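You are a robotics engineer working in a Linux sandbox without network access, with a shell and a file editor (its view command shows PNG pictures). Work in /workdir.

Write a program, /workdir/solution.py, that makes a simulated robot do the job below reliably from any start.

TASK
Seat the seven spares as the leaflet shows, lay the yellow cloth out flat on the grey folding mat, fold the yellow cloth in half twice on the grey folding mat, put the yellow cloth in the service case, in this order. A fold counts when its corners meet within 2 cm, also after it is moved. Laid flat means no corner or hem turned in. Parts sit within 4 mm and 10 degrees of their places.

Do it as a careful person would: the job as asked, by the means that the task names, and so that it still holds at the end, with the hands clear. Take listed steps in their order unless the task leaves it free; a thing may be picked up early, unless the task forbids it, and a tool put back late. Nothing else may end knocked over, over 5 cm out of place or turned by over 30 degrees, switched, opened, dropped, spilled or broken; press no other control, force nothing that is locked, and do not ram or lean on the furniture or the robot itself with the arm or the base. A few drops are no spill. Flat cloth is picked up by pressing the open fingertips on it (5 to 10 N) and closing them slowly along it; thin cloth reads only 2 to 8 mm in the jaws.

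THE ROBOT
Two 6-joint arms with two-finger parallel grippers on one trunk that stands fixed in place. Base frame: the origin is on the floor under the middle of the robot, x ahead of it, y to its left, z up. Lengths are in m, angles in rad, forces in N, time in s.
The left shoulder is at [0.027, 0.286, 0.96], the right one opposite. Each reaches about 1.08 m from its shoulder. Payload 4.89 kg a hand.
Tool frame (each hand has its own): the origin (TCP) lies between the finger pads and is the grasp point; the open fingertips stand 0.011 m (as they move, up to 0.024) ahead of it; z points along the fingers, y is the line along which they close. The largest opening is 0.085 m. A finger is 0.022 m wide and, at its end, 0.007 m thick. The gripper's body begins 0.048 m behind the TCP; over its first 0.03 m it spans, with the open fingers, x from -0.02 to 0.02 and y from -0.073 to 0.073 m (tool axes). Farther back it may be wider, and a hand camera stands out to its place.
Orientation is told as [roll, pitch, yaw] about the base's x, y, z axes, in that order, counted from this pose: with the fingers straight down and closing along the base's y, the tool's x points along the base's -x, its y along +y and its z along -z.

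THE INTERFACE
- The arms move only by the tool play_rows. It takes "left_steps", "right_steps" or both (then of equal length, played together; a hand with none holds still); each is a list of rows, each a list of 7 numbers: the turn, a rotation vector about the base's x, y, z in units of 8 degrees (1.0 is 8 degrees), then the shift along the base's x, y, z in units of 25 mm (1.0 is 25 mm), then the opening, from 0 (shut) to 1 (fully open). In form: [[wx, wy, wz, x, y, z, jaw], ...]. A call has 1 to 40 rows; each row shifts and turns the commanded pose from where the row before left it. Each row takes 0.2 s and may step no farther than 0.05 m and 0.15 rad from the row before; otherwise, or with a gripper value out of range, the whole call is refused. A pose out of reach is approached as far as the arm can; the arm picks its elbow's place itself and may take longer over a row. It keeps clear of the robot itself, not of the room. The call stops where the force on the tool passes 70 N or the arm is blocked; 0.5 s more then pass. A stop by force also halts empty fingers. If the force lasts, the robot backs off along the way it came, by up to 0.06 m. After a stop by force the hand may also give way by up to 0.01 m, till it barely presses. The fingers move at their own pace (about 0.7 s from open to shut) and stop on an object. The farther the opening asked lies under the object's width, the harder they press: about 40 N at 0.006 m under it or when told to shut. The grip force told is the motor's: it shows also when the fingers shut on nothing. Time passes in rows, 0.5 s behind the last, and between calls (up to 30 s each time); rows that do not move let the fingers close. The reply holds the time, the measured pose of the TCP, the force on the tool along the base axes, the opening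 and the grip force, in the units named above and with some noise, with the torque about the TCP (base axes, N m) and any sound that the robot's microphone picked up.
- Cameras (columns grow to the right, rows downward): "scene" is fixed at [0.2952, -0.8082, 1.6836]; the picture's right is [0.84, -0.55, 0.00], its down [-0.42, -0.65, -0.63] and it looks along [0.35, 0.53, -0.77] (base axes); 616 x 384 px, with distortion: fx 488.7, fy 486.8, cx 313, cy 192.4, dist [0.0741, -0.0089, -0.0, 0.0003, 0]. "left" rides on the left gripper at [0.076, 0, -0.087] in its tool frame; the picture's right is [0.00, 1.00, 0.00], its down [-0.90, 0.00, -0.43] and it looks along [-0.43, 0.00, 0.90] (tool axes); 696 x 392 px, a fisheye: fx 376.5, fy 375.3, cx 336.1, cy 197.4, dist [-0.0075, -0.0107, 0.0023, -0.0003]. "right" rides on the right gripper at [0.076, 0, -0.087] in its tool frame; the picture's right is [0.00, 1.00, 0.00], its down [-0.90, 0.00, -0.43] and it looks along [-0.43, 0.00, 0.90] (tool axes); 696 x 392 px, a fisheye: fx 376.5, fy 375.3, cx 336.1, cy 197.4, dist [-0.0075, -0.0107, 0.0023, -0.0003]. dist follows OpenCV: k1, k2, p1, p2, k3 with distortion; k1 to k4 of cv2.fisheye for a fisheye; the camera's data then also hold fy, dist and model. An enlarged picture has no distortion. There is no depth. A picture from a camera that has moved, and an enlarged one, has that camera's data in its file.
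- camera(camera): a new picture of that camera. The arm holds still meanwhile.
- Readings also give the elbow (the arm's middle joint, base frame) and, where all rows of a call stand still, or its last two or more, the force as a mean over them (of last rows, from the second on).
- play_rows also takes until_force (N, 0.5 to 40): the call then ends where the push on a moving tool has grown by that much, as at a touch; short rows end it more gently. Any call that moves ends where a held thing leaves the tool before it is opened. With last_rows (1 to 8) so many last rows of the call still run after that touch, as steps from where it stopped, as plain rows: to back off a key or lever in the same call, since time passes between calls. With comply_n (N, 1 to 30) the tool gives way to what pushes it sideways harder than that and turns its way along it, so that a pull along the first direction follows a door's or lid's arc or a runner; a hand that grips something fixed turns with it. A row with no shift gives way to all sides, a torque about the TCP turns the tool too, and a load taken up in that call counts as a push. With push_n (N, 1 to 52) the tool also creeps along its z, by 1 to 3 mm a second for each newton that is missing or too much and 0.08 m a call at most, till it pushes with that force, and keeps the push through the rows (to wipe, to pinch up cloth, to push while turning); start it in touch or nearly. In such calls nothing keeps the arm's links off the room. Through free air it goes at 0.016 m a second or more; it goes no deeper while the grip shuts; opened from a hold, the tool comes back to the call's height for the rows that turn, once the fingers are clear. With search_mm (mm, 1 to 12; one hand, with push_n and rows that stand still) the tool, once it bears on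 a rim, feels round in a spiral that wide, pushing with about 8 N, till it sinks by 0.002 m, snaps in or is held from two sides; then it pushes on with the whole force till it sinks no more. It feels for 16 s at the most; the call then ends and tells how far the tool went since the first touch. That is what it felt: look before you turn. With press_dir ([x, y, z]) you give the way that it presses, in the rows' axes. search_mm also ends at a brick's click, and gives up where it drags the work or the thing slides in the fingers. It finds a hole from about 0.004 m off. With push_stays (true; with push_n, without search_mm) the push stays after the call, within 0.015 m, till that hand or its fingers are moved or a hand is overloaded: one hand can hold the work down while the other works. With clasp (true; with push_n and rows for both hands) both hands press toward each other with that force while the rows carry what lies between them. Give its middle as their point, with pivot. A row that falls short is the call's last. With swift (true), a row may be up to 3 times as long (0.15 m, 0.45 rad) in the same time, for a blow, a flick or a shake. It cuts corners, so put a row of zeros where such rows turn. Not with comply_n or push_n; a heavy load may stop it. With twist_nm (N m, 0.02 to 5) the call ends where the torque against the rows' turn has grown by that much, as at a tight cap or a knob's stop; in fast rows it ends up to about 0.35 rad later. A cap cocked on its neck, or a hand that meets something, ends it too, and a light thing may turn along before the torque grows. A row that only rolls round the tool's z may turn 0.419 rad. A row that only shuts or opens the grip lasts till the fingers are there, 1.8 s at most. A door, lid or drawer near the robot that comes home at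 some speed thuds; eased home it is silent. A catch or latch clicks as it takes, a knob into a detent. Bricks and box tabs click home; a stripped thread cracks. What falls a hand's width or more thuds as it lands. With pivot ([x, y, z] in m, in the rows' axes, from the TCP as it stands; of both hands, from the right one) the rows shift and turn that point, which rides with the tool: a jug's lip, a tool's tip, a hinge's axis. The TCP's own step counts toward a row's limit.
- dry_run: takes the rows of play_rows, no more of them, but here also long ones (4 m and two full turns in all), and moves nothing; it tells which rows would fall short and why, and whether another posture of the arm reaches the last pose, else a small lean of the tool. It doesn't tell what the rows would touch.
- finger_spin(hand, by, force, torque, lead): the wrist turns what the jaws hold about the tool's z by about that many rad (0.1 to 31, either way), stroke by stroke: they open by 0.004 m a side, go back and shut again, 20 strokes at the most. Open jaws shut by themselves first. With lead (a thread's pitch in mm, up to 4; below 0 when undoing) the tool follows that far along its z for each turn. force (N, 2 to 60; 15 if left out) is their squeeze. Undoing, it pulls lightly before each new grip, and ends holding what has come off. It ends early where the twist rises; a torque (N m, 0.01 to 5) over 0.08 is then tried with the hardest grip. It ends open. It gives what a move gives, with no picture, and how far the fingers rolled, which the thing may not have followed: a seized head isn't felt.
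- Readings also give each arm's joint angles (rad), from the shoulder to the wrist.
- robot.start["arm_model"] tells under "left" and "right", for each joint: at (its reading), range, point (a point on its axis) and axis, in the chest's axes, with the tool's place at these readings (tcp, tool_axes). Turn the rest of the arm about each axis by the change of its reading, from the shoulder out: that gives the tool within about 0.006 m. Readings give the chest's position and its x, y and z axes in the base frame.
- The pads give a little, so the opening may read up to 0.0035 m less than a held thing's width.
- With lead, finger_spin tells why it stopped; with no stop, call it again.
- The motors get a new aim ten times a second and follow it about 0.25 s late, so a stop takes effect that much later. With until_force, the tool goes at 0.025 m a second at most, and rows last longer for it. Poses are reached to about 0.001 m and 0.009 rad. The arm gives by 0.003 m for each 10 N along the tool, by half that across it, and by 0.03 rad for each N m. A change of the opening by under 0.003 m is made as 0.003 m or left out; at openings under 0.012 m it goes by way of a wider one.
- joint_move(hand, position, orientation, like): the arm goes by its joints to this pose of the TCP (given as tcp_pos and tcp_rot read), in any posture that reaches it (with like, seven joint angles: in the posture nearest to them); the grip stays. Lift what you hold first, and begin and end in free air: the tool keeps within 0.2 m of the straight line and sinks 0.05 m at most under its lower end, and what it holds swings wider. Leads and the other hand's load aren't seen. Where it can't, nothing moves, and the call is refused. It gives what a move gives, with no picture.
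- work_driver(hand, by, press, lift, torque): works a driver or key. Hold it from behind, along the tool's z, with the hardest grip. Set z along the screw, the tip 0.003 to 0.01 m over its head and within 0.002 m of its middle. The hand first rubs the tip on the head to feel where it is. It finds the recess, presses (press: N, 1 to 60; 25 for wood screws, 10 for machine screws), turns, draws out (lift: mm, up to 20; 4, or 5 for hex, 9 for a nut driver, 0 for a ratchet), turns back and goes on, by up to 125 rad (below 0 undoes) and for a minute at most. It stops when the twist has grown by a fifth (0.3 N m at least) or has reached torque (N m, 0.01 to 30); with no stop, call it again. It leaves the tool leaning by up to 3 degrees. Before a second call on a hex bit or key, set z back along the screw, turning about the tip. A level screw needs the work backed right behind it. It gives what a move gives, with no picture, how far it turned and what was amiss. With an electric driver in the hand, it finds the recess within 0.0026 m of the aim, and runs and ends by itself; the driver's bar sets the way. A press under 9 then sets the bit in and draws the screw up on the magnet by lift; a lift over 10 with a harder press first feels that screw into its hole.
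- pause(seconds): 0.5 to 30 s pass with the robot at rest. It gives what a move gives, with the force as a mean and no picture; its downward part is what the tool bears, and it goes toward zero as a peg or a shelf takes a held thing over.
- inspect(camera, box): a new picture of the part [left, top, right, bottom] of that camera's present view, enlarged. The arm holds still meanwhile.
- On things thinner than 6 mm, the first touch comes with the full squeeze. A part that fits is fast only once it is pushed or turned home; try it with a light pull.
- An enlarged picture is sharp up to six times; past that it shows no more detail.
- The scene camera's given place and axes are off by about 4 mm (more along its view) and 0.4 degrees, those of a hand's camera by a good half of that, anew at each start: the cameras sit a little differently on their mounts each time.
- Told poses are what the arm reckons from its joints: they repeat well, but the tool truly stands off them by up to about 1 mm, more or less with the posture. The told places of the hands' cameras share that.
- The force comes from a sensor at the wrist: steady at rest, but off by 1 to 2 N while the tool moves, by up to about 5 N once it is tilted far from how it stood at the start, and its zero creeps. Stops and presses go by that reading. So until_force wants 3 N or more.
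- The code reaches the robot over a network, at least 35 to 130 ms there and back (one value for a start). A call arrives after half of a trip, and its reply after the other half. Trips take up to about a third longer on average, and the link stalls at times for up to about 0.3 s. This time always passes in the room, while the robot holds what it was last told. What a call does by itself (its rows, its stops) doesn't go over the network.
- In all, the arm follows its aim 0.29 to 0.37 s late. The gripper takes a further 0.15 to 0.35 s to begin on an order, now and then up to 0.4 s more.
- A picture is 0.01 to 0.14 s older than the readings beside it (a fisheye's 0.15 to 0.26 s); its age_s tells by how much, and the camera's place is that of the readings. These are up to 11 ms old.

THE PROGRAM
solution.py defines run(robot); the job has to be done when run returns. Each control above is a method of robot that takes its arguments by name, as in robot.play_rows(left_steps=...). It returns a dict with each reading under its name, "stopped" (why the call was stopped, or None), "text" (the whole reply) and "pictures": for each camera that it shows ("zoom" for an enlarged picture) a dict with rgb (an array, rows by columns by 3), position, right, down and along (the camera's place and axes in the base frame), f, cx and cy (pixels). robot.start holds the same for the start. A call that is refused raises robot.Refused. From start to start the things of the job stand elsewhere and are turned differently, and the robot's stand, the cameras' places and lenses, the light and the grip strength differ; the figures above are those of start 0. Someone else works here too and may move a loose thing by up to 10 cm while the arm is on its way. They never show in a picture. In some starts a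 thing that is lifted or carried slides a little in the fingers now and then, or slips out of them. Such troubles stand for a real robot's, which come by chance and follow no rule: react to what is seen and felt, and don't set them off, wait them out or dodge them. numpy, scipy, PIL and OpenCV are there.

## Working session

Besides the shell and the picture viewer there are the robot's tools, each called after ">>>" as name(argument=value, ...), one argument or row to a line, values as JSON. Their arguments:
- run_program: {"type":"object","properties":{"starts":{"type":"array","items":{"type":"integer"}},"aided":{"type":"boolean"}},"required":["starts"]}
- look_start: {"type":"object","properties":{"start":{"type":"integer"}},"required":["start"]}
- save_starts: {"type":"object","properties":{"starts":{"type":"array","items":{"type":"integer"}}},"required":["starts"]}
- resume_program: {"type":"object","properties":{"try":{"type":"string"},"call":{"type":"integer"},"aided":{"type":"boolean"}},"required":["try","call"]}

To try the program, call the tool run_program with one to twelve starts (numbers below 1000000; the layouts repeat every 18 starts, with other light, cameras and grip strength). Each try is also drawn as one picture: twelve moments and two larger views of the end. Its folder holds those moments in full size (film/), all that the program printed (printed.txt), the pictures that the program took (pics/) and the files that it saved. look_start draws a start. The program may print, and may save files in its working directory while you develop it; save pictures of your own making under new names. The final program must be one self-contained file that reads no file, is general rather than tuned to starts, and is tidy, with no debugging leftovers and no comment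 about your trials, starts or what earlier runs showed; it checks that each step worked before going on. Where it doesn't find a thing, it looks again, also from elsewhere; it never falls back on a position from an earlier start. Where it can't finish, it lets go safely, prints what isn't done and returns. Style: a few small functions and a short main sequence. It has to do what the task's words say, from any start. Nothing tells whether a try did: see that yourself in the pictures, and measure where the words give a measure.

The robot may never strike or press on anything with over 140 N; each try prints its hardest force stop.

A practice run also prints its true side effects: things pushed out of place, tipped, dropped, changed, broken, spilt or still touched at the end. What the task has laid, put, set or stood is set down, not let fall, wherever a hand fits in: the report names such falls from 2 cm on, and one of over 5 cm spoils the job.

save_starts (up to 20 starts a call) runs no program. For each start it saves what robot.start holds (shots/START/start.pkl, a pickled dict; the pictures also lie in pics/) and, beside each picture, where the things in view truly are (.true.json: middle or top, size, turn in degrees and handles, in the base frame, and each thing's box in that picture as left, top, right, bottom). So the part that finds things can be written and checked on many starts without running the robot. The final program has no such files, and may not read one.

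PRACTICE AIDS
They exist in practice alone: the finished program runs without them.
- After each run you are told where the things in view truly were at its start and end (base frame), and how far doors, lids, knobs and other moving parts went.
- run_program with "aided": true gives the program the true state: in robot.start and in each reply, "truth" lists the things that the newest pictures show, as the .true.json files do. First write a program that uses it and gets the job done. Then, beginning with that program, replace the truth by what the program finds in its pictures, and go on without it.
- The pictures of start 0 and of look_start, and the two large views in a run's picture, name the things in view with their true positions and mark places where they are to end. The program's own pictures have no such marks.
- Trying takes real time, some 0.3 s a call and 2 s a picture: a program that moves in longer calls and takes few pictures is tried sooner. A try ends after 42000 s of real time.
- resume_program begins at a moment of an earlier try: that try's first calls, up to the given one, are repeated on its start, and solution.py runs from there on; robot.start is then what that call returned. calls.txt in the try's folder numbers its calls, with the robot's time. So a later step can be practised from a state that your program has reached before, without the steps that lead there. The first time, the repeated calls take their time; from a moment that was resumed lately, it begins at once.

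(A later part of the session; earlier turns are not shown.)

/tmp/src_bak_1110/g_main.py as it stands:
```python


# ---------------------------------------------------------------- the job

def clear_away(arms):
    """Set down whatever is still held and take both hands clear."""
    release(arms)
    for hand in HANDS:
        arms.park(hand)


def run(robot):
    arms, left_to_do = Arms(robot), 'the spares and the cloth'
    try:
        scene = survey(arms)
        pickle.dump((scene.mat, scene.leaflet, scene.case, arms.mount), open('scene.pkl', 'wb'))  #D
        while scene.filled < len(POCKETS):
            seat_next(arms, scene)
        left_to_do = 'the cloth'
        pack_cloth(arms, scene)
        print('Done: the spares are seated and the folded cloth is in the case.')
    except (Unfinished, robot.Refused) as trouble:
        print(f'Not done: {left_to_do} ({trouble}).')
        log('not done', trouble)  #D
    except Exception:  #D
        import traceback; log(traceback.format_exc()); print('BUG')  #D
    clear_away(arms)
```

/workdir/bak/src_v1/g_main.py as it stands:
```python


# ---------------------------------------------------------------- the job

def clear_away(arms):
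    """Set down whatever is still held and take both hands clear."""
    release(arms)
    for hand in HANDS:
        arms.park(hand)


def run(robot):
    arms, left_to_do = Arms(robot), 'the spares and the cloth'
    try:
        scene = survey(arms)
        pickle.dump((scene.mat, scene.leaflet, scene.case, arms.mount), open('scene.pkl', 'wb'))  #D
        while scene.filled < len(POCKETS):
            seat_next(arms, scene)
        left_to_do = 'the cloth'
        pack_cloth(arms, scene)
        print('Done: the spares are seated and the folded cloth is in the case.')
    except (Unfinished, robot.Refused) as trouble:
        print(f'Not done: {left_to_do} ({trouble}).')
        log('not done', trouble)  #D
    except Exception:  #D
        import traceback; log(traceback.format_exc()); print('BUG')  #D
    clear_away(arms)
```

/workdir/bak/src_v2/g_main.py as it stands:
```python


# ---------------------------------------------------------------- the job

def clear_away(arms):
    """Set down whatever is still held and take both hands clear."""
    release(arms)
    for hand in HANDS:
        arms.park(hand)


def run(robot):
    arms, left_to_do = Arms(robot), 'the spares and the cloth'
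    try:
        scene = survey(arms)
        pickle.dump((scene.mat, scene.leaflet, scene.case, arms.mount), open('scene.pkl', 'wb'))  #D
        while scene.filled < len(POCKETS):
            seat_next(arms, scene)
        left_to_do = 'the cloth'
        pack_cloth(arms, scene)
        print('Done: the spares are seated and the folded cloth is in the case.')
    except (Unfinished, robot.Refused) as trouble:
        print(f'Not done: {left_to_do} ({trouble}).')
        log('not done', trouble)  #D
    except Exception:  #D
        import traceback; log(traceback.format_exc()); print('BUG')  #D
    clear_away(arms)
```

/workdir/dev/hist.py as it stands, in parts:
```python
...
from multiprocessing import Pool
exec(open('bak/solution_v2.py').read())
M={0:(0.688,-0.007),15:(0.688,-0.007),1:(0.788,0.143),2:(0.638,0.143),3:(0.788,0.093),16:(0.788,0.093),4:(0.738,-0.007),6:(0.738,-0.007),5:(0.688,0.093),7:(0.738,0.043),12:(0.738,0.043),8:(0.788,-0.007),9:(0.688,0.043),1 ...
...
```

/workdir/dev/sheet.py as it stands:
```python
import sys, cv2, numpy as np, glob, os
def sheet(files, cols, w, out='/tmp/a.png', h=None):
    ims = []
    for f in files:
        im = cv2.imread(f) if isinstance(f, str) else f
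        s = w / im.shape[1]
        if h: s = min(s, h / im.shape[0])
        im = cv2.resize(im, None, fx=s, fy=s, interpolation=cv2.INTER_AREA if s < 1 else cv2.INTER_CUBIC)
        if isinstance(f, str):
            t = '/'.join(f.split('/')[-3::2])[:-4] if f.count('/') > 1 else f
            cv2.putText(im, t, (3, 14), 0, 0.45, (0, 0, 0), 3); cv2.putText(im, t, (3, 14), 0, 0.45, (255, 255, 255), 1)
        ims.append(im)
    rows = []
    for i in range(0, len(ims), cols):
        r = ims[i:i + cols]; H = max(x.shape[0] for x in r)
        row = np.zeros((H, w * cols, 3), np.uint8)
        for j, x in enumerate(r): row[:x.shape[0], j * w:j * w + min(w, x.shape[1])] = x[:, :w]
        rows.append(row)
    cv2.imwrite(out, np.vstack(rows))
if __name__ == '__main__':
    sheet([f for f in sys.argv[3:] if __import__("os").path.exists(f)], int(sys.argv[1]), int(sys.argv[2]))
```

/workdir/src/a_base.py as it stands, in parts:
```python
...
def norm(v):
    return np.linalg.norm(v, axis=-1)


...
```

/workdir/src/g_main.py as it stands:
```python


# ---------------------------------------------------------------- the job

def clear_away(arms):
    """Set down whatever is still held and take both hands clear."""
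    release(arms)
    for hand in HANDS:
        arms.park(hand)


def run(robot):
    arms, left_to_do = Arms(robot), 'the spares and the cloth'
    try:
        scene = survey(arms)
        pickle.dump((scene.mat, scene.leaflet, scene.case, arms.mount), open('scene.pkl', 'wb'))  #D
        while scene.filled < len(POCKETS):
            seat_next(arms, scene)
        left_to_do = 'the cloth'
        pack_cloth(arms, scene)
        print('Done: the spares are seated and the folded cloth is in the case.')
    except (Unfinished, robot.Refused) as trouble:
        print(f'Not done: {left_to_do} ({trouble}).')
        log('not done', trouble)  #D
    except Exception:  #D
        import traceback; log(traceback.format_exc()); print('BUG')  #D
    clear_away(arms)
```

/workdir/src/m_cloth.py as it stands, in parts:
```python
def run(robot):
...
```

View /tmp/a.png

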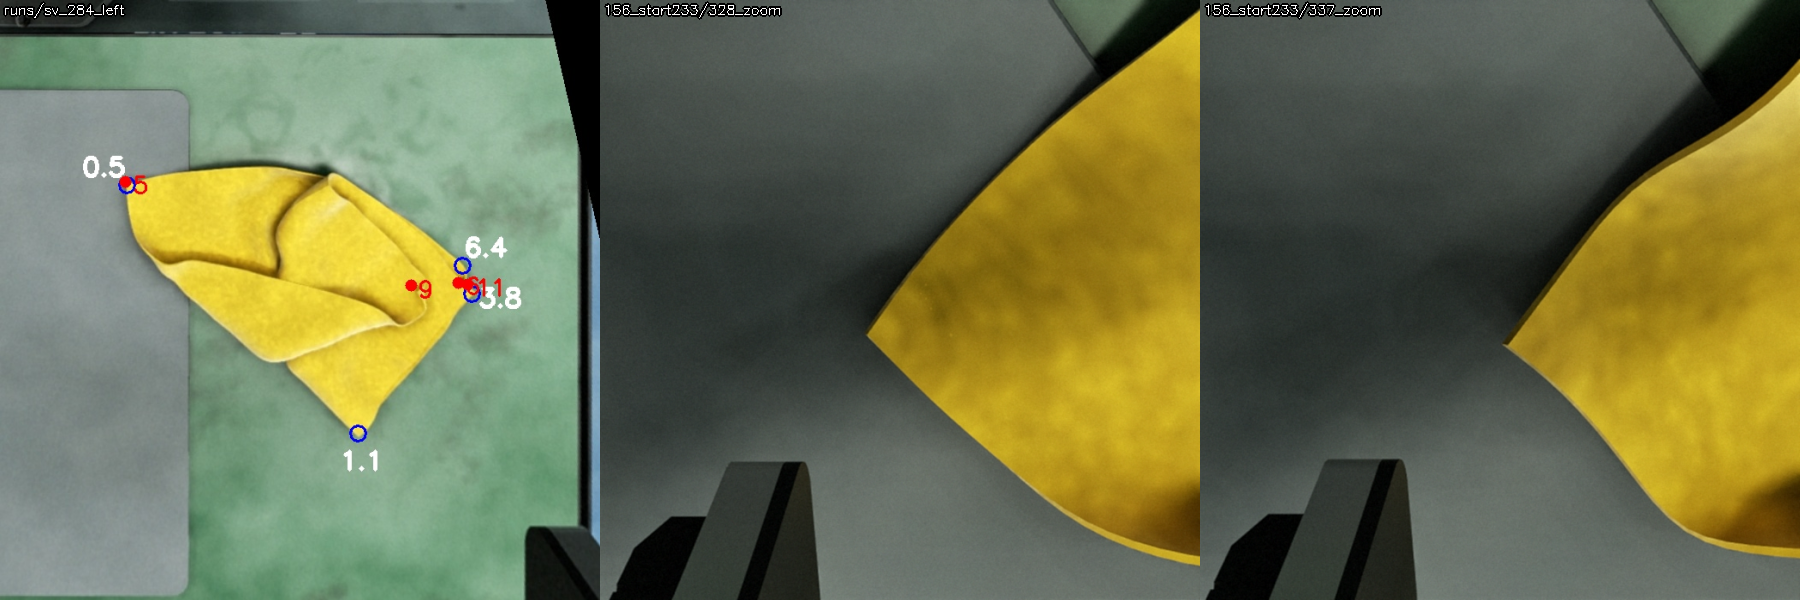

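```bash
cd /workdir; ./final.sh; cp solution.py bak/solution_v3.py; mkdir -p bak/src_v3; cp src/[a-g]_*.py bak/src_v3/; grep -n "#D\|log(\|pickle\|truth\|open(" solution.py
```

```text
1637 solution.py
undefined set()
unused {'__init__', 'run', '_'}
1632 lines; longest 154
234:    red, green, blue = np.moveaxis(np.log(image + 12), -1, 0)
247:    dx, dy = np.nan_to_num(np.gradient(np.atleast_3d(blur(np.log(image + 25), 1)), axis=(0, 1)))
908:    shade, core = np.log(np.nan_to_num(sample(cloth.pic, places, CLOTH_TOP)[..., :2].mean(-1)) + 10), np.float32(depth > 0.003)
```

>>> run_program(
  starts=[198,199,200,201,202,203,224,229,230,231,232,251],
)

```text
start 198: the program ran to its end; ended at 679 s after 385 calls; force stops 0; side effects: none; picture: runs/157_start198/film.png
truly, at the start (base frame, m): oil bottle middle [0.934, -0.503, 0.782], turned -118.0 degrees; grease pot middle [0.675, -0.454, 0.762], turned -106.0 degrees; filter cartridge middle [0.686, -0.575, 0.764], turned 101.0 degrees; spare relay middle [0.744, -0.593, 0.762], turned -172.0 degrees; shock absorber middle [0.751, -0.52, 0.77], turned -180.0 degrees; suction cup middle [0.637, -0.559, 0.761], turned 163.0 degrees; suction cup middle [0.776, -0.454, 0.761], turned 144.0 degrees; yellow cloth middle [0.683, 0.315, 0.757], its own corners [[0.713, 0.378, 0.741], [0.668, 0.319, 0.741], [0.639, 0.185, 0.741], [0.685, 0.328, 0.776]], 21% lying open; grey folding mat top [0.688, -0.007, 0.742], turned -90.0 degrees; case top [0.611, -0.3, 0.744], turned -90.0 degrees; service case middle [0.67, -0.3, 0.752], turned -90.0 degrees
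truly, at the end (base frame, m): oil bottle middle [0.792, -0.239, 0.786], turned 122.0 degrees; grease pot middle [0.789, -0.3, 0.766], turned -156.0 degrees; filter cartridge middle [0.792, -0.362, 0.769], turned 101.0 degrees; spare relay middle [0.733, -0.276, 0.766], turned -90.0 degrees; shock absorber middle [0.734, -0.325, 0.774], turned -180.0 degrees; suction cup middle [0.735, -0.37, 0.765], turned 83.0 degrees; suction cup middle [0.736, -0.232, 0.765], turned 85.0 degrees; yellow cloth middle [0.61, -0.3, 0.749], its own corners [[0.681, -0.362, 0.748], [0.676, -0.361, 0.746], [0.676, -0.359, 0.745], [0.676, -0.365, 0.749]], 26% lying open; grey folding mat top [0.688, -0.007, 0.742], turned -90.0 degrees; case top [0.611, -0.3, 0.744], turned -90.0 degrees
Done: the spares are seated and the folded cloth is in the case.

start 199: the program ran to its end; ended at 792 s after 430 calls; force stops 0; side effects: none; picture: runs/157_start199/film.png
truly, at the start (base frame, m): oil bottle middle [0.94, -0.318, 0.782], turned -106.0 degrees; grease pot middle [0.653, -0.298, 0.762], turned 153.0 degrees; filter cartridge middle [0.619, -0.382, 0.764], turned -80.0 degrees; spare relay middle [0.674, -0.489, 0.762], turned -115.0 degrees; shock absorber middle [0.721, -0.434, 0.77], turned 25.0 degrees; suction cup middle [0.855, -0.425, 0.761], turned -136.0 degrees; suction cup middle [0.769, -0.311, 0.761], turned -42.0 degrees; yellow cloth middle [0.759, 0.424, 0.756], its own corners [[0.757, 0.506, 0.741], [0.727, 0.438, 0.742], [0.779, 0.29, 0.743], [0.815, 0.422, 0.741]], 22% lying open; grey folding mat top [0.788, 0.143, 0.742], turned -90.0 degrees; case top [0.711, -0.15, 0.744], turned -90.0 degrees; service case middle [0.77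, -0.15, 0.752], turned -90.0 degrees
truly, at the end (base frame, m): oil bottle middle [0.892, -0.09, 0.786], turned -165.0 degrees; grease pot middle [0.889, -0.152, 0.766], turned 172.0 degrees; filter cartridge middle [0.892, -0.213, 0.769], turned -78.0 degrees; spare relay middle [0.834, -0.127, 0.766], turned 90.0 degrees; shock absorber middle [0.833, -0.176, 0.774], turned 24.0 degrees; suction cup middle [0.837, -0.083, 0.765], turned 164.0 degrees; suction cup middle [0.835, -0.221, 0.765], turned -122.0 degrees; yellow cloth middle [0.709, -0.158, 0.749], its own corners [[0.777, -0.219, 0.75], [0.772, -0.22, 0.747], [0.773, -0.22, 0.745], [0.77, -0.221, 0.752]], 25% lying open; grey folding mat top [0.788, 0.143, 0.742], turned -90.0 degrees; case top [0.711, -0.15, 0.744], turned -90.0 degrees
Done: the spares are seated and the folded cloth is in the case.

start 200: the program ran to its end; ended at 785 s after 435 calls; force stops 0; side effects: none; picture: runs/157_start200/film.png
truly, at the start (base frame, m): oil bottle middle [0.721, -0.407, 0.782], turned 119.0 degrees; grease pot middle [0.813, -0.306, 0.762], turned 61.0 degrees; filter cartridge middle [0.666, -0.455, 0.764], turned -89.0 degrees; spare relay middle [0.461, -0.425, 0.762], turned 104.0 degrees; shock absorber middle [0.487, -0.337, 0.77], turned 34.0 degrees; suction cup middle [0.615, -0.368, 0.761], turned 58.0 degrees; suction cup middle [0.552, -0.362, 0.761], turned -19.0 degrees; yellow cloth middle [0.602, 0.428, 0.756], its own corners [[0.614, 0.514, 0.741], [0.58, 0.437, 0.741], [0.576, 0.295, 0.743], [0.517, 0.453, 0.744]], 29% lying open; grey folding mat top [0.638, 0.143, 0.742], turned -90.0 degrees; case top [0.561, -0.15, 0.744], turned -90.0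 degrees; service case middle [0.62, -0.15, 0.752], turned -90.0 degrees; leaflet middle [0.997, -0.173, 0.873], turned -91.0 degrees
truly, at the end (base frame, m): oil bottle middle [0.742, -0.089, 0.786], turned 59.0 degrees; grease pot middle [0.738, -0.149, 0.766], turned 10.0 degrees; filter cartridge middle [0.742, -0.212, 0.769], turned -90.0 degrees; spare relay middle [0.684, -0.128, 0.766], turned 180.0 degrees; shock absorber middle [0.684, -0.175, 0.774], turned 34.0 degrees; suction cup middle [0.686, -0.219, 0.765], turned -23.0 degrees; suction cup middle [0.686, -0.082, 0.765], turned -79.0 degrees; yellow cloth middle [0.563, -0.152, 0.749], its own corners [[0.62, -0.219, 0.745], [0.619, -0.218, 0.747], [0.626, -0.22, 0.747], [0.621, -0.216, 0.76]], 25% lying open; grey folding mat top [0.638, 0.143, 0.742], turned -90.0 degrees; case top [0.561, -0.15, 0.744], turned -90.0 degrees
Done: the spares are seated and the folded cloth is in the case.

start 201: the program ran to its end; ended at 888 s after 493 calls; force stops 0; side effects: none; picture: runs/157_start201/film.png
truly, at the start (base frame, m): oil bottle middle [0.897, -0.367, 0.782], turned -72.0 degrees; grease pot middle [0.801, -0.446, 0.762], turned -34.0 degrees; filter cartridge middle [0.823, -0.366, 0.764], turned 146.0 degrees; spare relay middle [0.675, -0.389, 0.762], turned -39.0 degrees; shock absorber middle [0.879, -0.519, 0.77], turned 53.0 degrees; suction cup middle [0.674, -0.519, 0.761], turned -158.0 degrees; suction cup middle [0.975, -0.364, 0.761], turned 104.0 degrees; yellow cloth middle [0.827, 0.386, 0.758], its own corners [[0.811, 0.461, 0.741], [0.803, 0.382, 0.743], [0.812, 0.254, 0.743], [0.818, 0.41, 0.8]], 20% lying open; grey folding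 mat top [0.788, 0.093, 0.742], turned -90.0 degrees; case top [0.711, -0.2, 0.744], turned -90.0 degrees; service case middle [0.77, -0.2, 0.752], turned -90.0 degrees
truly, at the end (base frame, m): oil bottle middle [0.891, -0.138, 0.786], turned -132.0 degrees; grease pot middle [0.889, -0.201, 0.766], turned -84.0 degrees; filter cartridge middle [0.892, -0.262, 0.769], turned 145.0 degrees; spare relay middle [0.835, -0.178, 0.766], turned -90.0 degrees; shock absorber middle [0.833, -0.224, 0.774], turned -150.0 degrees; suction cup middle [0.836, -0.27, 0.765], turned 123.0 degrees; suction cup middle [0.835, -0.13, 0.765], turned 45.0 degrees; yellow cloth middle [0.71, -0.205, 0.75], its own corners [[0.777, -0.271, 0.756], [0.768, -0.269, 0.75], [0.77, -0.267, 0.746], [0.772, -0.271, 0.76]], 26% lying open; grey folding mat top [0.788, 0.093, 0.742], turned -90.0 degrees; case top [0.711, -0.2, 0.744], turned -90.0 degrees
Done: the spares are seated and the folded cloth is in the case.

start 202: the program ran to its end; ended at 795 s after 421 calls; force stops 0; side effects: none; picture: runs/157_start202/film.png
truly, at the start (base frame, m): oil bottle middle [0.587, -0.482, 0.782], turned -54.0 degrees; grease pot middle [0.892, -0.469, 0.762], turned 78.0 degrees; filter cartridge middle [0.785, -0.481, 0.764], turned -173.0 degrees; spare relay middle [0.793, -0.647, 0.762], turned -53.0 degrees; shock absorber middle [0.735, -0.557, 0.77], turned -1.0 degrees; suction cup middle [0.668, -0.472, 0.761], turned 156.0 degrees; suction cup middle [0.657, -0.666, 0.761], turned 96.0 degrees; yellow cloth middle [0.782, 0.294, 0.756], its own corners [[0.777, 0.376, 0.741], [0.751, 0.291, 0.742], [0.762, 0.162, 0.743], [0.717, 0.314, 0.746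]], 24% lying open; grey folding mat top [0.738, -0.007, 0.742], turned -90.0 degrees; case top [0.661, -0.3, 0.744], turned -90.0 degrees; service case middle [0.72, -0.3, 0.752], turned -90.0 degrees
truly, at the end (base frame, m): oil bottle middle [0.841, -0.237, 0.786], turned -113.0 degrees; grease pot middle [0.838, -0.298, 0.766], turned 25.0 degrees; filter cartridge middle [0.843, -0.36, 0.769], turned -173.0 degrees; spare relay middle [0.784, -0.276, 0.766], turned -180.0 degrees; shock absorber middle [0.783, -0.324, 0.774], turned -2.0 degrees; suction cup middle [0.785, -0.231, 0.765], turned 96.0 degrees; suction cup middle [0.786, -0.369, 0.765], turned 15.0 degrees; yellow cloth middle [0.658, -0.297, 0.749], its own corners [[0.722, -0.363, 0.753], [0.724, -0.36, 0.748], [0.721, -0.353, 0.748], [0.712, -0.353, 0.746]], 27% lying open; grey folding mat top [0.738, -0.007, 0.742], turned -90.0 degrees; case top [0.661, -0.3, 0.744], turned -90.0 degrees
Done: the spares are seated and the folded cloth is in the case.

start 203: the program ran to its end; ended at 920 s after 492 calls; force stops 0; side effects: none; picture: runs/157_start203/film.png
truly, at the start (base frame, m): oil bottle middle [0.745, -0.353, 0.782], turned -79.0 degrees; grease pot middle [0.556, -0.467, 0.762], turned -44.0 degrees; filter cartridge middle [0.623, -0.359, 0.764], turned -164.0 degrees; spare relay middle [0.72, -0.419, 0.762], turned -159.0 degrees; shock absorber middle [0.656, -0.448, 0.77], turned -2.0 degrees; suction cup middle [0.812, -0.382, 0.761], turned -62.0 degrees; suction cup middle [0.687, -0.347, 0.761], turned 118.0 degrees; yellow cloth middle [0.692, 0.316, 0.759], its own corners [[0.726, 0.387, 0.741], [0.675, 0.313, 0.742], [0.617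, 0.207, 0.743], [0.639, 0.377, 0.745]], 27% lying open; grey folding mat top [0.688, 0.093, 0.742], turned -90.0 degrees; case top [0.611, -0.2, 0.744], turned -90.0 degrees; service case middle [0.67, -0.2, 0.752], turned -90.0 degrees
truly, at the end (base frame, m): oil bottle middle [0.791, -0.137, 0.786], turned -169.0 degrees; grease pot middle [0.788, -0.2, 0.766], turned -94.0 degrees; filter cartridge middle [0.791, -0.262, 0.768], turned -163.0 degrees; spare relay middle [0.734, -0.176, 0.766], turned -90.0 degrees; shock absorber middle [0.734, -0.225, 0.774], turned -2.0 degrees; suction cup middle [0.736, -0.13, 0.765], turned -121.0 degrees; suction cup middle [0.737, -0.269, 0.765], turned 36.0 degrees; yellow cloth middle [0.612, -0.207, 0.75], its own corners [[0.672, -0.276, 0.752], [0.666, -0.276, 0.752], [0.669, -0.274, 0.745], [0.668, -0.276, 0.758]], 25% lying open; grey folding mat top [0.688, 0.093, 0.742], turned -90.0 degrees; case top [0.611, -0.2, 0.744], turned -90.0 degrees
Done: the spares are seated and the folded cloth is in the case.

start 224: the program ran to its end; ended at 791 s after 422 calls; force stops 0; side effects: none; picture: runs/157_start224/film.png
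truly, at the start (base frame, m): oil bottle middle [0.915, -0.437, 0.782], turned -35.0 degrees; grease pot middle [0.866, -0.615, 0.762], turned 156.0 degrees; filter cartridge middle [0.664, -0.47, 0.764], turned -76.0 degrees; spare relay middle [0.787, -0.508, 0.762], turned 1.0 degrees; shock absorber middle [0.716, -0.5, 0.77], turned 161.0 degrees; suction cup middle [0.672, -0.546, 0.761], turned 86.0 degrees; suction cup middle [0.764, -0.58, 0.761], turned 141.0 degrees; yellow cloth middle [0.816, 0.244, 0.756], its own corners [[0.833, 0.31, 0.741], [0.793, 0.242, 0.742], [0.776, 0.12, 0.749], [0.844, 0.247, 0.774]], 20% lying open; grey folding mat top [0.788, -0.007, 0.742], turned -90.0 degrees; case top [0.711, -0.3, 0.744], turned -90.0 degrees; service case middle [0.77, -0.3, 0.752], turned -90.0 degrees
truly, at the end (base frame, m): oil bottle middle [0.891, -0.238, 0.786], turned -96.0 degrees; grease pot middle [0.888, -0.299, 0.766], turned 107.0 degrees; filter cartridge middle [0.892, -0.362, 0.769], turned -95.0 degrees; spare relay middle [0.833, -0.276, 0.766], turned 90.0 degrees; shock absorber middle [0.834, -0.324, 0.774], turned 162.0 degrees; suction cup middle [0.836, -0.23, 0.765], turned 26.0 degrees; suction cup middle [0.835, -0.369, 0.765], turned 61.0 degrees; yellow cloth middle [0.708, -0.307, 0.751], its own corners [[0.767, -0.365, 0.745], [0.765, -0.366, 0.747], [0.762, -0.377, 0.747], [0.754, -0.376, 0.76]], 26% lying open; grey folding mat top [0.788, -0.007, 0.742], turned -90.0 degrees; case top [0.711, -0.3, 0.744], turned -90.0 degrees
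Done: the spares are seated and the folded cloth is in the case.

start 229: the program ran to its end; ended at 2541 s after 1181 calls; force stops 0; side effects: none; picture: runs/157_start229/film.png
truly, at the start (base frame, m): oil bottle middle [0.629, -0.302, 0.782], turned 110.0 degrees; grease pot middle [0.757, -0.445, 0.762], turned -88.0 degrees; filter cartridge middle [0.938, -0.156, 0.764], turned -130.0 degrees; spare relay middle [0.847, -0.306, 0.762], turned -53.0 degrees; shock absorber middle [0.693, -0.402, 0.77], turned -120.0 degrees; suction cup middle [0.921, -0.241, 0.761], turned -131.0 degrees; suction cup middle [0.77, -0.298, 0.761], turned 11.0 degrees; yellow cloth middle [0.667, 0.476, 0.757], its own corners [[0.698, 0.539, 0.741], [0.663, 0.471, 0.741], [0.618, 0.352, 0.748], [0.591, 0.523, 0.741]], 27% lying open; grey folding mat top [0.738, 0.193, 0.742], turned -90.0 degrees; case top [0.661, -0.1, 0.744], turned -90.0 degrees; service case middle [0.72, -0.1, 0.752], turned -90.0 degrees
truly, at the end (base frame, m): oil bottle middle [0.841, -0.04, 0.786], turned 49.0 degrees; grease pot middle [0.837, -0.101, 0.766], turned -138.0 degrees; filter cartridge middle [0.842, -0.164, 0.769], turned -130.0 degrees; spare relay middle [0.784, -0.08, 0.766], turned 180.0 degrees; shock absorber middle [0.784, -0.126, 0.774], turned -121.0 degrees; suction cup middle [0.784, -0.17, 0.765], turned 149.0 degrees; suction cup middle [0.785, -0.033, 0.765], turned -49.0 degrees; yellow cloth middle [0.658, -0.102, 0.75], its own corners [[0.718, -0.162, 0.746], [0.724, -0.163, 0.754], [0.726, -0.162, 0.755], [0.717, -0.162, 0.745]], 25% lying open; grey folding mat top [0.738, 0.193, 0.742], turned -90.0 degrees; case top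 [0.66, -0.101, 0.744], turned -90.0 degrees
Done: the spares are seated and the folded cloth is in the case.

start 230: the program ran to its end; ended at 977 s after 558 calls; force stops 0; side effects: none; picture: runs/157_start230/film.png
truly, at the start (base frame, m): oil bottle middle [0.74, -0.381, 0.782], turned -55.0 degrees; grease pot middle [0.772, -0.297, 0.762], turned 154.0 degrees; filter cartridge middle [0.901, -0.245, 0.764], turned 14.0 degrees; spare relay middle [0.696, -0.284, 0.762], turned 16.0 degrees; shock absorber middle [0.582, -0.279, 0.77], turned -59.0 degrees; suction cup middle [0.528, -0.294, 0.761], turned 20.0 degrees; suction cup middle [0.531, -0.45, 0.761], turned 20.0 degrees; yellow cloth middle [0.675, 0.438, 0.757], its own corners [[0.701, 0.497, 0.741], [0.661, 0.436, 0.742], [0.589, 0.335, 0.743], [0.711, 0.442, 0.769]], 20% lying open; grey folding mat top [0.688, 0.193, 0.742], turned -90.0 degrees; case top [0.611, -0.1, 0.744], turned -90.0 degrees; service case middle [0.67, -0.1, 0.752], turned -90.0 degrees
truly, at the end (base frame, m): oil bottle middle [0.792, -0.037, 0.786], turned -115.0 degrees; grease pot middle [0.789, -0.099, 0.766], turned 84.0 degrees; filter cartridge middle [0.792, -0.161, 0.768], turned 13.0 degrees; spare relay middle [0.735, -0.076, 0.766], turned 90.0 degrees; shock absorber middle [0.734, -0.124, 0.774], turned -60.0 degrees; suction cup middle [0.736, -0.03, 0.765], turned 145.0 degrees; suction cup middle [0.736, -0.169, 0.765], turned -60.0 degrees; yellow cloth middle [0.609, -0.1, 0.75], its own corners [[0.672, -0.169, 0.747], [0.666, -0.168, 0.746], [0.666, -0.166, 0.745], [0.662, -0.159, 0.761]], 25% lying open; grey folding mat top [0.688, 0.193, 0.742],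 turned -90.0 degrees; case top [0.611, -0.1, 0.744], turned -90.0 degrees
Done: the spares are seated and the folded cloth is in the case.

start 231: the program ran to its end; ended at 1132 s after 669 calls; force stops 0; side effects: none; picture: runs/157_start231/film.png
truly, at the start (base frame, m): oil bottle middle [0.71, -0.474, 0.782], turned 166.0 degrees; grease pot middle [0.831, -0.489, 0.762], turned 71.0 degrees; filter cartridge middle [0.586, -0.5, 0.764], turned -41.0 degrees; spare relay middle [0.639, -0.533, 0.762], turned -82.0 degrees; shock absorber middle [0.861, -0.587, 0.77], turned 22.0 degrees; suction cup middle [0.515, -0.566, 0.761], turned 69.0 degrees; suction cup middle [0.702, -0.641, 0.761], turned 84.0 degrees; yellow cloth middle [0.691, 0.24, 0.758], its own corners [[0.68, 0.316, 0.741], [0.675, 0.236, 0.741], [0.702, 0.107, 0.743], [0.612, 0.228, 0.741]], 24% lying open; grey folding mat top [0.688, -0.007, 0.742], turned -90.0 degrees; case top [0.611, -0.3, 0.744], turned -90.0 degrees
truly, at the end (base frame, m): oil bottle middle [0.779, -0.223, 0.786], turned -48.0 degrees; grease pot middle [0.78, -0.285, 0.766], turned 25.0 degrees; filter cartridge middle [0.788, -0.348, 0.768], turned -38.0 degrees; spare relay middle [0.723, -0.267, 0.766], turned -176.0 degrees; shock absorber middle [0.726, -0.314, 0.774], turned 22.0 degrees; suction cup middle [0.723, -0.221, 0.765], turned 18.0 degrees; suction cup middle [0.732, -0.359, 0.765], turned 4.0 degrees; yellow cloth middle [0.601, -0.298, 0.75], its own corners [[0.669, -0.37, 0.745], [0.665, -0.359, 0.745], [0.66, -0.348, 0.745], [0.66, -0.369, 0.751]], 26% lying open; grey folding mat top [0.688, -0.007, 0.742], turned -90.0 degrees; case top [0.603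, -0.298, 0.744], turned -86.0 degrees
Done: the spares are seated and the folded cloth is in the case.

start 232: the program ran to its end; ended at 739 s after 385 calls; force stops 0; side effects: none; picture: runs/157_start232/film.png
truly, at the start (base frame, m): oil bottle middle [0.754, -0.432, 0.782], turned -143.0 degrees; grease pot middle [0.824, -0.38, 0.762], turned 177.0 degrees; filter cartridge middle [0.637, -0.333, 0.764], turned -78.0 degrees; spare relay middle [0.693, -0.33, 0.762], turned -74.0 degrees; shock absorber middle [0.846, -0.465, 0.77], turned -45.0 degrees; suction cup middle [0.656, -0.427, 0.761], turned 129.0 degrees; suction cup middle [0.949, -0.363, 0.761], turned 12.0 degrees; yellow cloth middle [0.826, 0.31, 0.759], its own corners [[0.852, 0.401, 0.741], [0.829, 0.318, 0.741], [0.781, 0.179, 0.743], [0.742, 0.338, 0.741]], 28% lying open; grey folding mat top [0.788, 0.093, 0.742], turned -90.0 degrees; case top [0.711, -0.2, 0.744], turned -90.0 degrees; service case middle [0.77, -0.2, 0.752], turned -90.0 degrees
truly, at the end (base frame, m): oil bottle middle [0.892, -0.137, 0.786], turned 157.0 degrees; grease pot middle [0.888, -0.199, 0.766], turned 127.0 degrees; filter cartridge middle [0.892, -0.262, 0.769], turned -78.0 degrees; spare relay middle [0.834, -0.177, 0.766], turned -90.0 degrees; shock absorber middle [0.834, -0.223, 0.774], turned -45.0 degrees; suction cup middle [0.836, -0.268, 0.765], turned 49.0 degrees; suction cup middle [0.836, -0.132, 0.765], turned -48.0 degrees; yellow cloth middle [0.71, -0.201, 0.75], its own corners [[0.773, -0.268, 0.762], [0.774, -0.266, 0.755], [0.769, -0.262, 0.747], [0.764, -0.264, 0.746]], 26% lying open; grey folding mat top [0.788, 0.093, 0.742],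 turned -90.0 degrees; case top [0.711, -0.2, 0.744], turned -90.0 degrees
Done: the spares are seated and the folded cloth is in the case.

start 251: the program ran to its end; ended at 792 s after 444 calls; force stops 0; side effects: none; picture: runs/157_start251/film.png
truly, at the start (base frame, m): oil bottle middle [0.477, -0.294, 0.782], turned -4.0 degrees; grease pot middle [0.381, -0.353, 0.762], turned -58.0 degrees; filter cartridge middle [0.485, -0.496, 0.764], turned 82.0 degrees; spare relay middle [0.562, -0.474, 0.762], turned 3.0 degrees; shock absorber middle [0.65, -0.379, 0.77], turned -166.0 degrees; suction cup middle [0.568, -0.39, 0.761], turned 111.0 degrees; suction cup middle [0.623, -0.282, 0.761], turned -71.0 degrees; yellow cloth middle [0.442, 0.478, 0.756], its own corners [[0.406, 0.552, 0.741], [0.406, 0.464, 0.743], [0.455, 0.348, 0.741], [0.505, 0.466, 0.747]], 23% lying open; grey folding mat top [0.488, 0.143, 0.742], turned -90.0 degrees; case top [0.411, -0.15, 0.744], turned -90.0 degrees; leaflet middle [0.81, -0.159, 0.873], turned -91.0 degrees; service case middle [0.47, -0.15, 0.752], turned -90.0 degrees
truly, at the end (base frame, m): oil bottle middle [0.591, -0.089, 0.786], turned -65.0 degrees; grease pot middle [0.587, -0.149, 0.766], turned -109.0 degrees; filter cartridge middle [0.592, -0.213, 0.77], turned 81.0 degrees; spare relay middle [0.534, -0.128, 0.766], turned -90.0 degrees; shock absorber middle [0.533, -0.175, 0.774], turned -166.0 degrees; suction cup middle [0.535, -0.083, 0.765], turned 52.0 degrees; suction cup middle [0.537, -0.22, 0.765], turned -91.0 degrees; yellow cloth middle [0.417, -0.163, 0.749], its own corners [[0.485, -0.228, 0.745], [0.473, -0.228, 0.746], [0.468, -0.223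, 0.745], [0.479, -0.228, 0.754]], 25% lying open; grey folding mat top [0.488, 0.143, 0.742], turned -90.0 degrees; case top [0.411, -0.151, 0.744], turned -90.0 degrees
Done: the spares are seated and the folded cloth is in the case.
```

```bash
cd /workdir; cat > dev/gaps.py <<'EOF'
import numpy as np,sys
def show(D):
    for k,C in D.items():
        C=np.array(C); P=(0,1),(2,3),(1,2),(3,0),(0,2),(1,3)
        print(k,'3d',[round(np.linalg.norm(C[i]-C[j])*1000,1) for i,j in P],' 2d',[round(np.linalg.norm((C[i]-C[j])[:2])*1000) for i,j in P],' from middle',round(np.linalg.norm(C-C.mean(0),axis=1).max()*1000))
EOF
python3 - <<'EOF' | sed 's/np.float64//g'
exec(open('dev/gaps.py').read())
show({198:[[0.681, -0.362, 0.748], [0.676, -0.361, 0.746], [0.676, -0.359, 0.745], [0.676, -0.365, 0.749]],
199:[[0.777, -0.219, 0.75], [0.772, -0.22, 0.747], [0.773, -0.22, 0.745], [0.77, -0.221, 0.752]],
200:[[0.62, -0.219, 0.745], [0.619, -0.218, 0.747], [0.626, -0.22, 0.747], [0.621, -0.216, 0.76]],
201:[[0.777, -0.271, 0.756], [0.768, -0.269, 0.75], [0.77, -0.267, 0.746], [0.772, -0.271, 0.76]],
202:[[0.722, -0.363, 0.753], [0.724, -0.36, 0.748], [0.721, -0.353, 0.748], [0.712, -0.353, 0.746]],
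203:[[0.672, -0.276, 0.752], [0.666, -0.276, 0.752], [0.669, -0.274, 0.745], [0.668, -0.276, 0.758]],
224:[[0.767, -0.365, 0.745], [0.765, -0.366, 0.747], [0.762, -0.377, 0.747], [0.754, -0.376, 0.76]],
229:[[0.718, -0.162, 0.746], [0.724, -0.163, 0.754], [0.726, -0.162, 0.755], [0.717, -0.162, 0.745]],
230:[[0.672, -0.169, 0.747], [0.666, -0.168, 0.746], [0.666, -0.166, 0.745], [0.662, -0.159, 0.761]],
231:[[0.669, -0.37, 0.745], [0.665, -0.359, 0.745], [0.66, -0.348, 0.745], [0.66, -0.369, 0.751]],
232:[[0.773, -0.268, 0.762], [0.774, -0.266, 0.755], [0.769, -0.262, 0.747], [0.764, -0.264, 0.746]],
251:[[0.485, -0.228, 0.745], [0.473, -0.228, 0.746], [0.468, -0.223, 0.745], [0.479, -0.228, 0.754]]})
EOF
cat dev/last.py
```

```text
198 3d [(5.5), (7.2), (2.2), (5.9), (6.6), (5.0)]  2d [5, 6, 2, 6, 6, 4]  from middle 4
199 3d [(5.9), (7.7), (2.2), (7.5), (6.5), (5.5)]  2d [5, 3, 1, 7, 4, 2]  from middle 5
200 3d [(2.4), (14.5), (7.3), (15.3), (6.4), (13.3)]  2d [1, 6, 7, 3, 6, 3]  from middle 11
201 3d [(11.0), (14.7), (4.9), (6.4), (12.8), (11.0)]  2d [9, 4, 3, 5, 8, 4]  from middle 8
202 3d [(6.2), (9.2), (7.6), (15.8), (11.2), (14.0)]  2d [4, 9, 8, 14, 10, 14]  from middle 9
203 3d [(6.0), (13.2), (7.9), (7.2), (7.9), (6.3)]  2d [6, 2, 4, 4, 4, 2]  from middle 7
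224 3d [(3.0), (15.3), (11.4), (22.7), (13.2), (19.7)]  2d [2, 8, 11, 17, 13, 15]  from middle 14
229 3d [(10.0), (13.5), (2.4), (1.4), (12.0), (11.4)]  2d [6, 9, 2, 1, 8, 7]  from middle 7
230 3d [(6.2), (17.9), (2.2), (19.9), (7.0), (17.9)]  2d [6, 8, 2, 14, 7, 10]  from middle 14
231 3d [(11.7), (21.8), (12.1), (10.9), (23.8), (12.7)]  2d [12, 21, 12, 9, 24, 11]  from middle 14
232 3d [(7.3), (5.5), (10.2), (18.8), (16.6), (13.6)]  2d [2, 5, 6, 10, 7, 10]  from middle 10
251 3d [(12.0), (15.1), (7.1), (10.8), (17.7), (10.0)]  2d [12, 12, 7, 6, 18, 6]  from middle 9
import sys,glob,re
for run in sys.argv[1:]:
  for r in sorted(glob.glob('runs/%s_start*'%run), key=lambda r:int(r.split('start')[1])):
    s=int(r.split('start')[1]); out=''; stage=None
    for l in open(r+'/log.txt'):
        m=re.match(r'\s*(\d+)\s+\d+s\(\s*\d+\) (faces\d+|pinch)\s+(\w+).* w=(\S+) .*g=(\d+)',l)
        if m: out+=' %s:%.1f'%(m[2],float(m[4])*1000)
        elif 'SHAPE' in l: out+=re.sub(' +',' ',l.rstrip()).replace('SHAPE','')
        elif 'OPEN CORNER' in l: out+=' OC='+l.split()[-1]
        elif re.match('FLAT|FOLD|STOW',l): stage=l.strip()
        elif 'GAPS' in l and stage:
            g=eval(l[l.find('['):l.find(']')+1]); g2=eval(l[l.find('2d')+3:l.find(' z ')])
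            if stage[:5] in ('FOLD2','STOW '): print(s,'L%d'%(s%18),stage,(max(g),max(g2)),re.sub(' +',' ',l[l.find(' z '):].rstrip()),'|',out)
            out=''; stage=None
```

```bash
cd /workdir; python3 - <<'EOF'
import glob,subprocess
fs=[]
for s in 224,231,230,232,251,202:
    z=sorted(glob.glob('runs/157_start%d/pics/*_zoom.png'%s),key=lambda f:int(f.split('/')[-1].split('_')[0])); fs+=z[-2:]
subprocess.run(['python3','dev/sheet.py','4','480']+fs)
EOF
cp /tmp/a.png /tmp/b.png; sed -i 's/solution_v2/solution_v3/' dev/hist.py; python3 dev/hist.py runs/157_start231 0 9999 9 215; cp /tmp/a.png /tmp/c.png;  python3 dev/hist.py runs/157_start229 0 9999 11 178
```

```text
10
64
```

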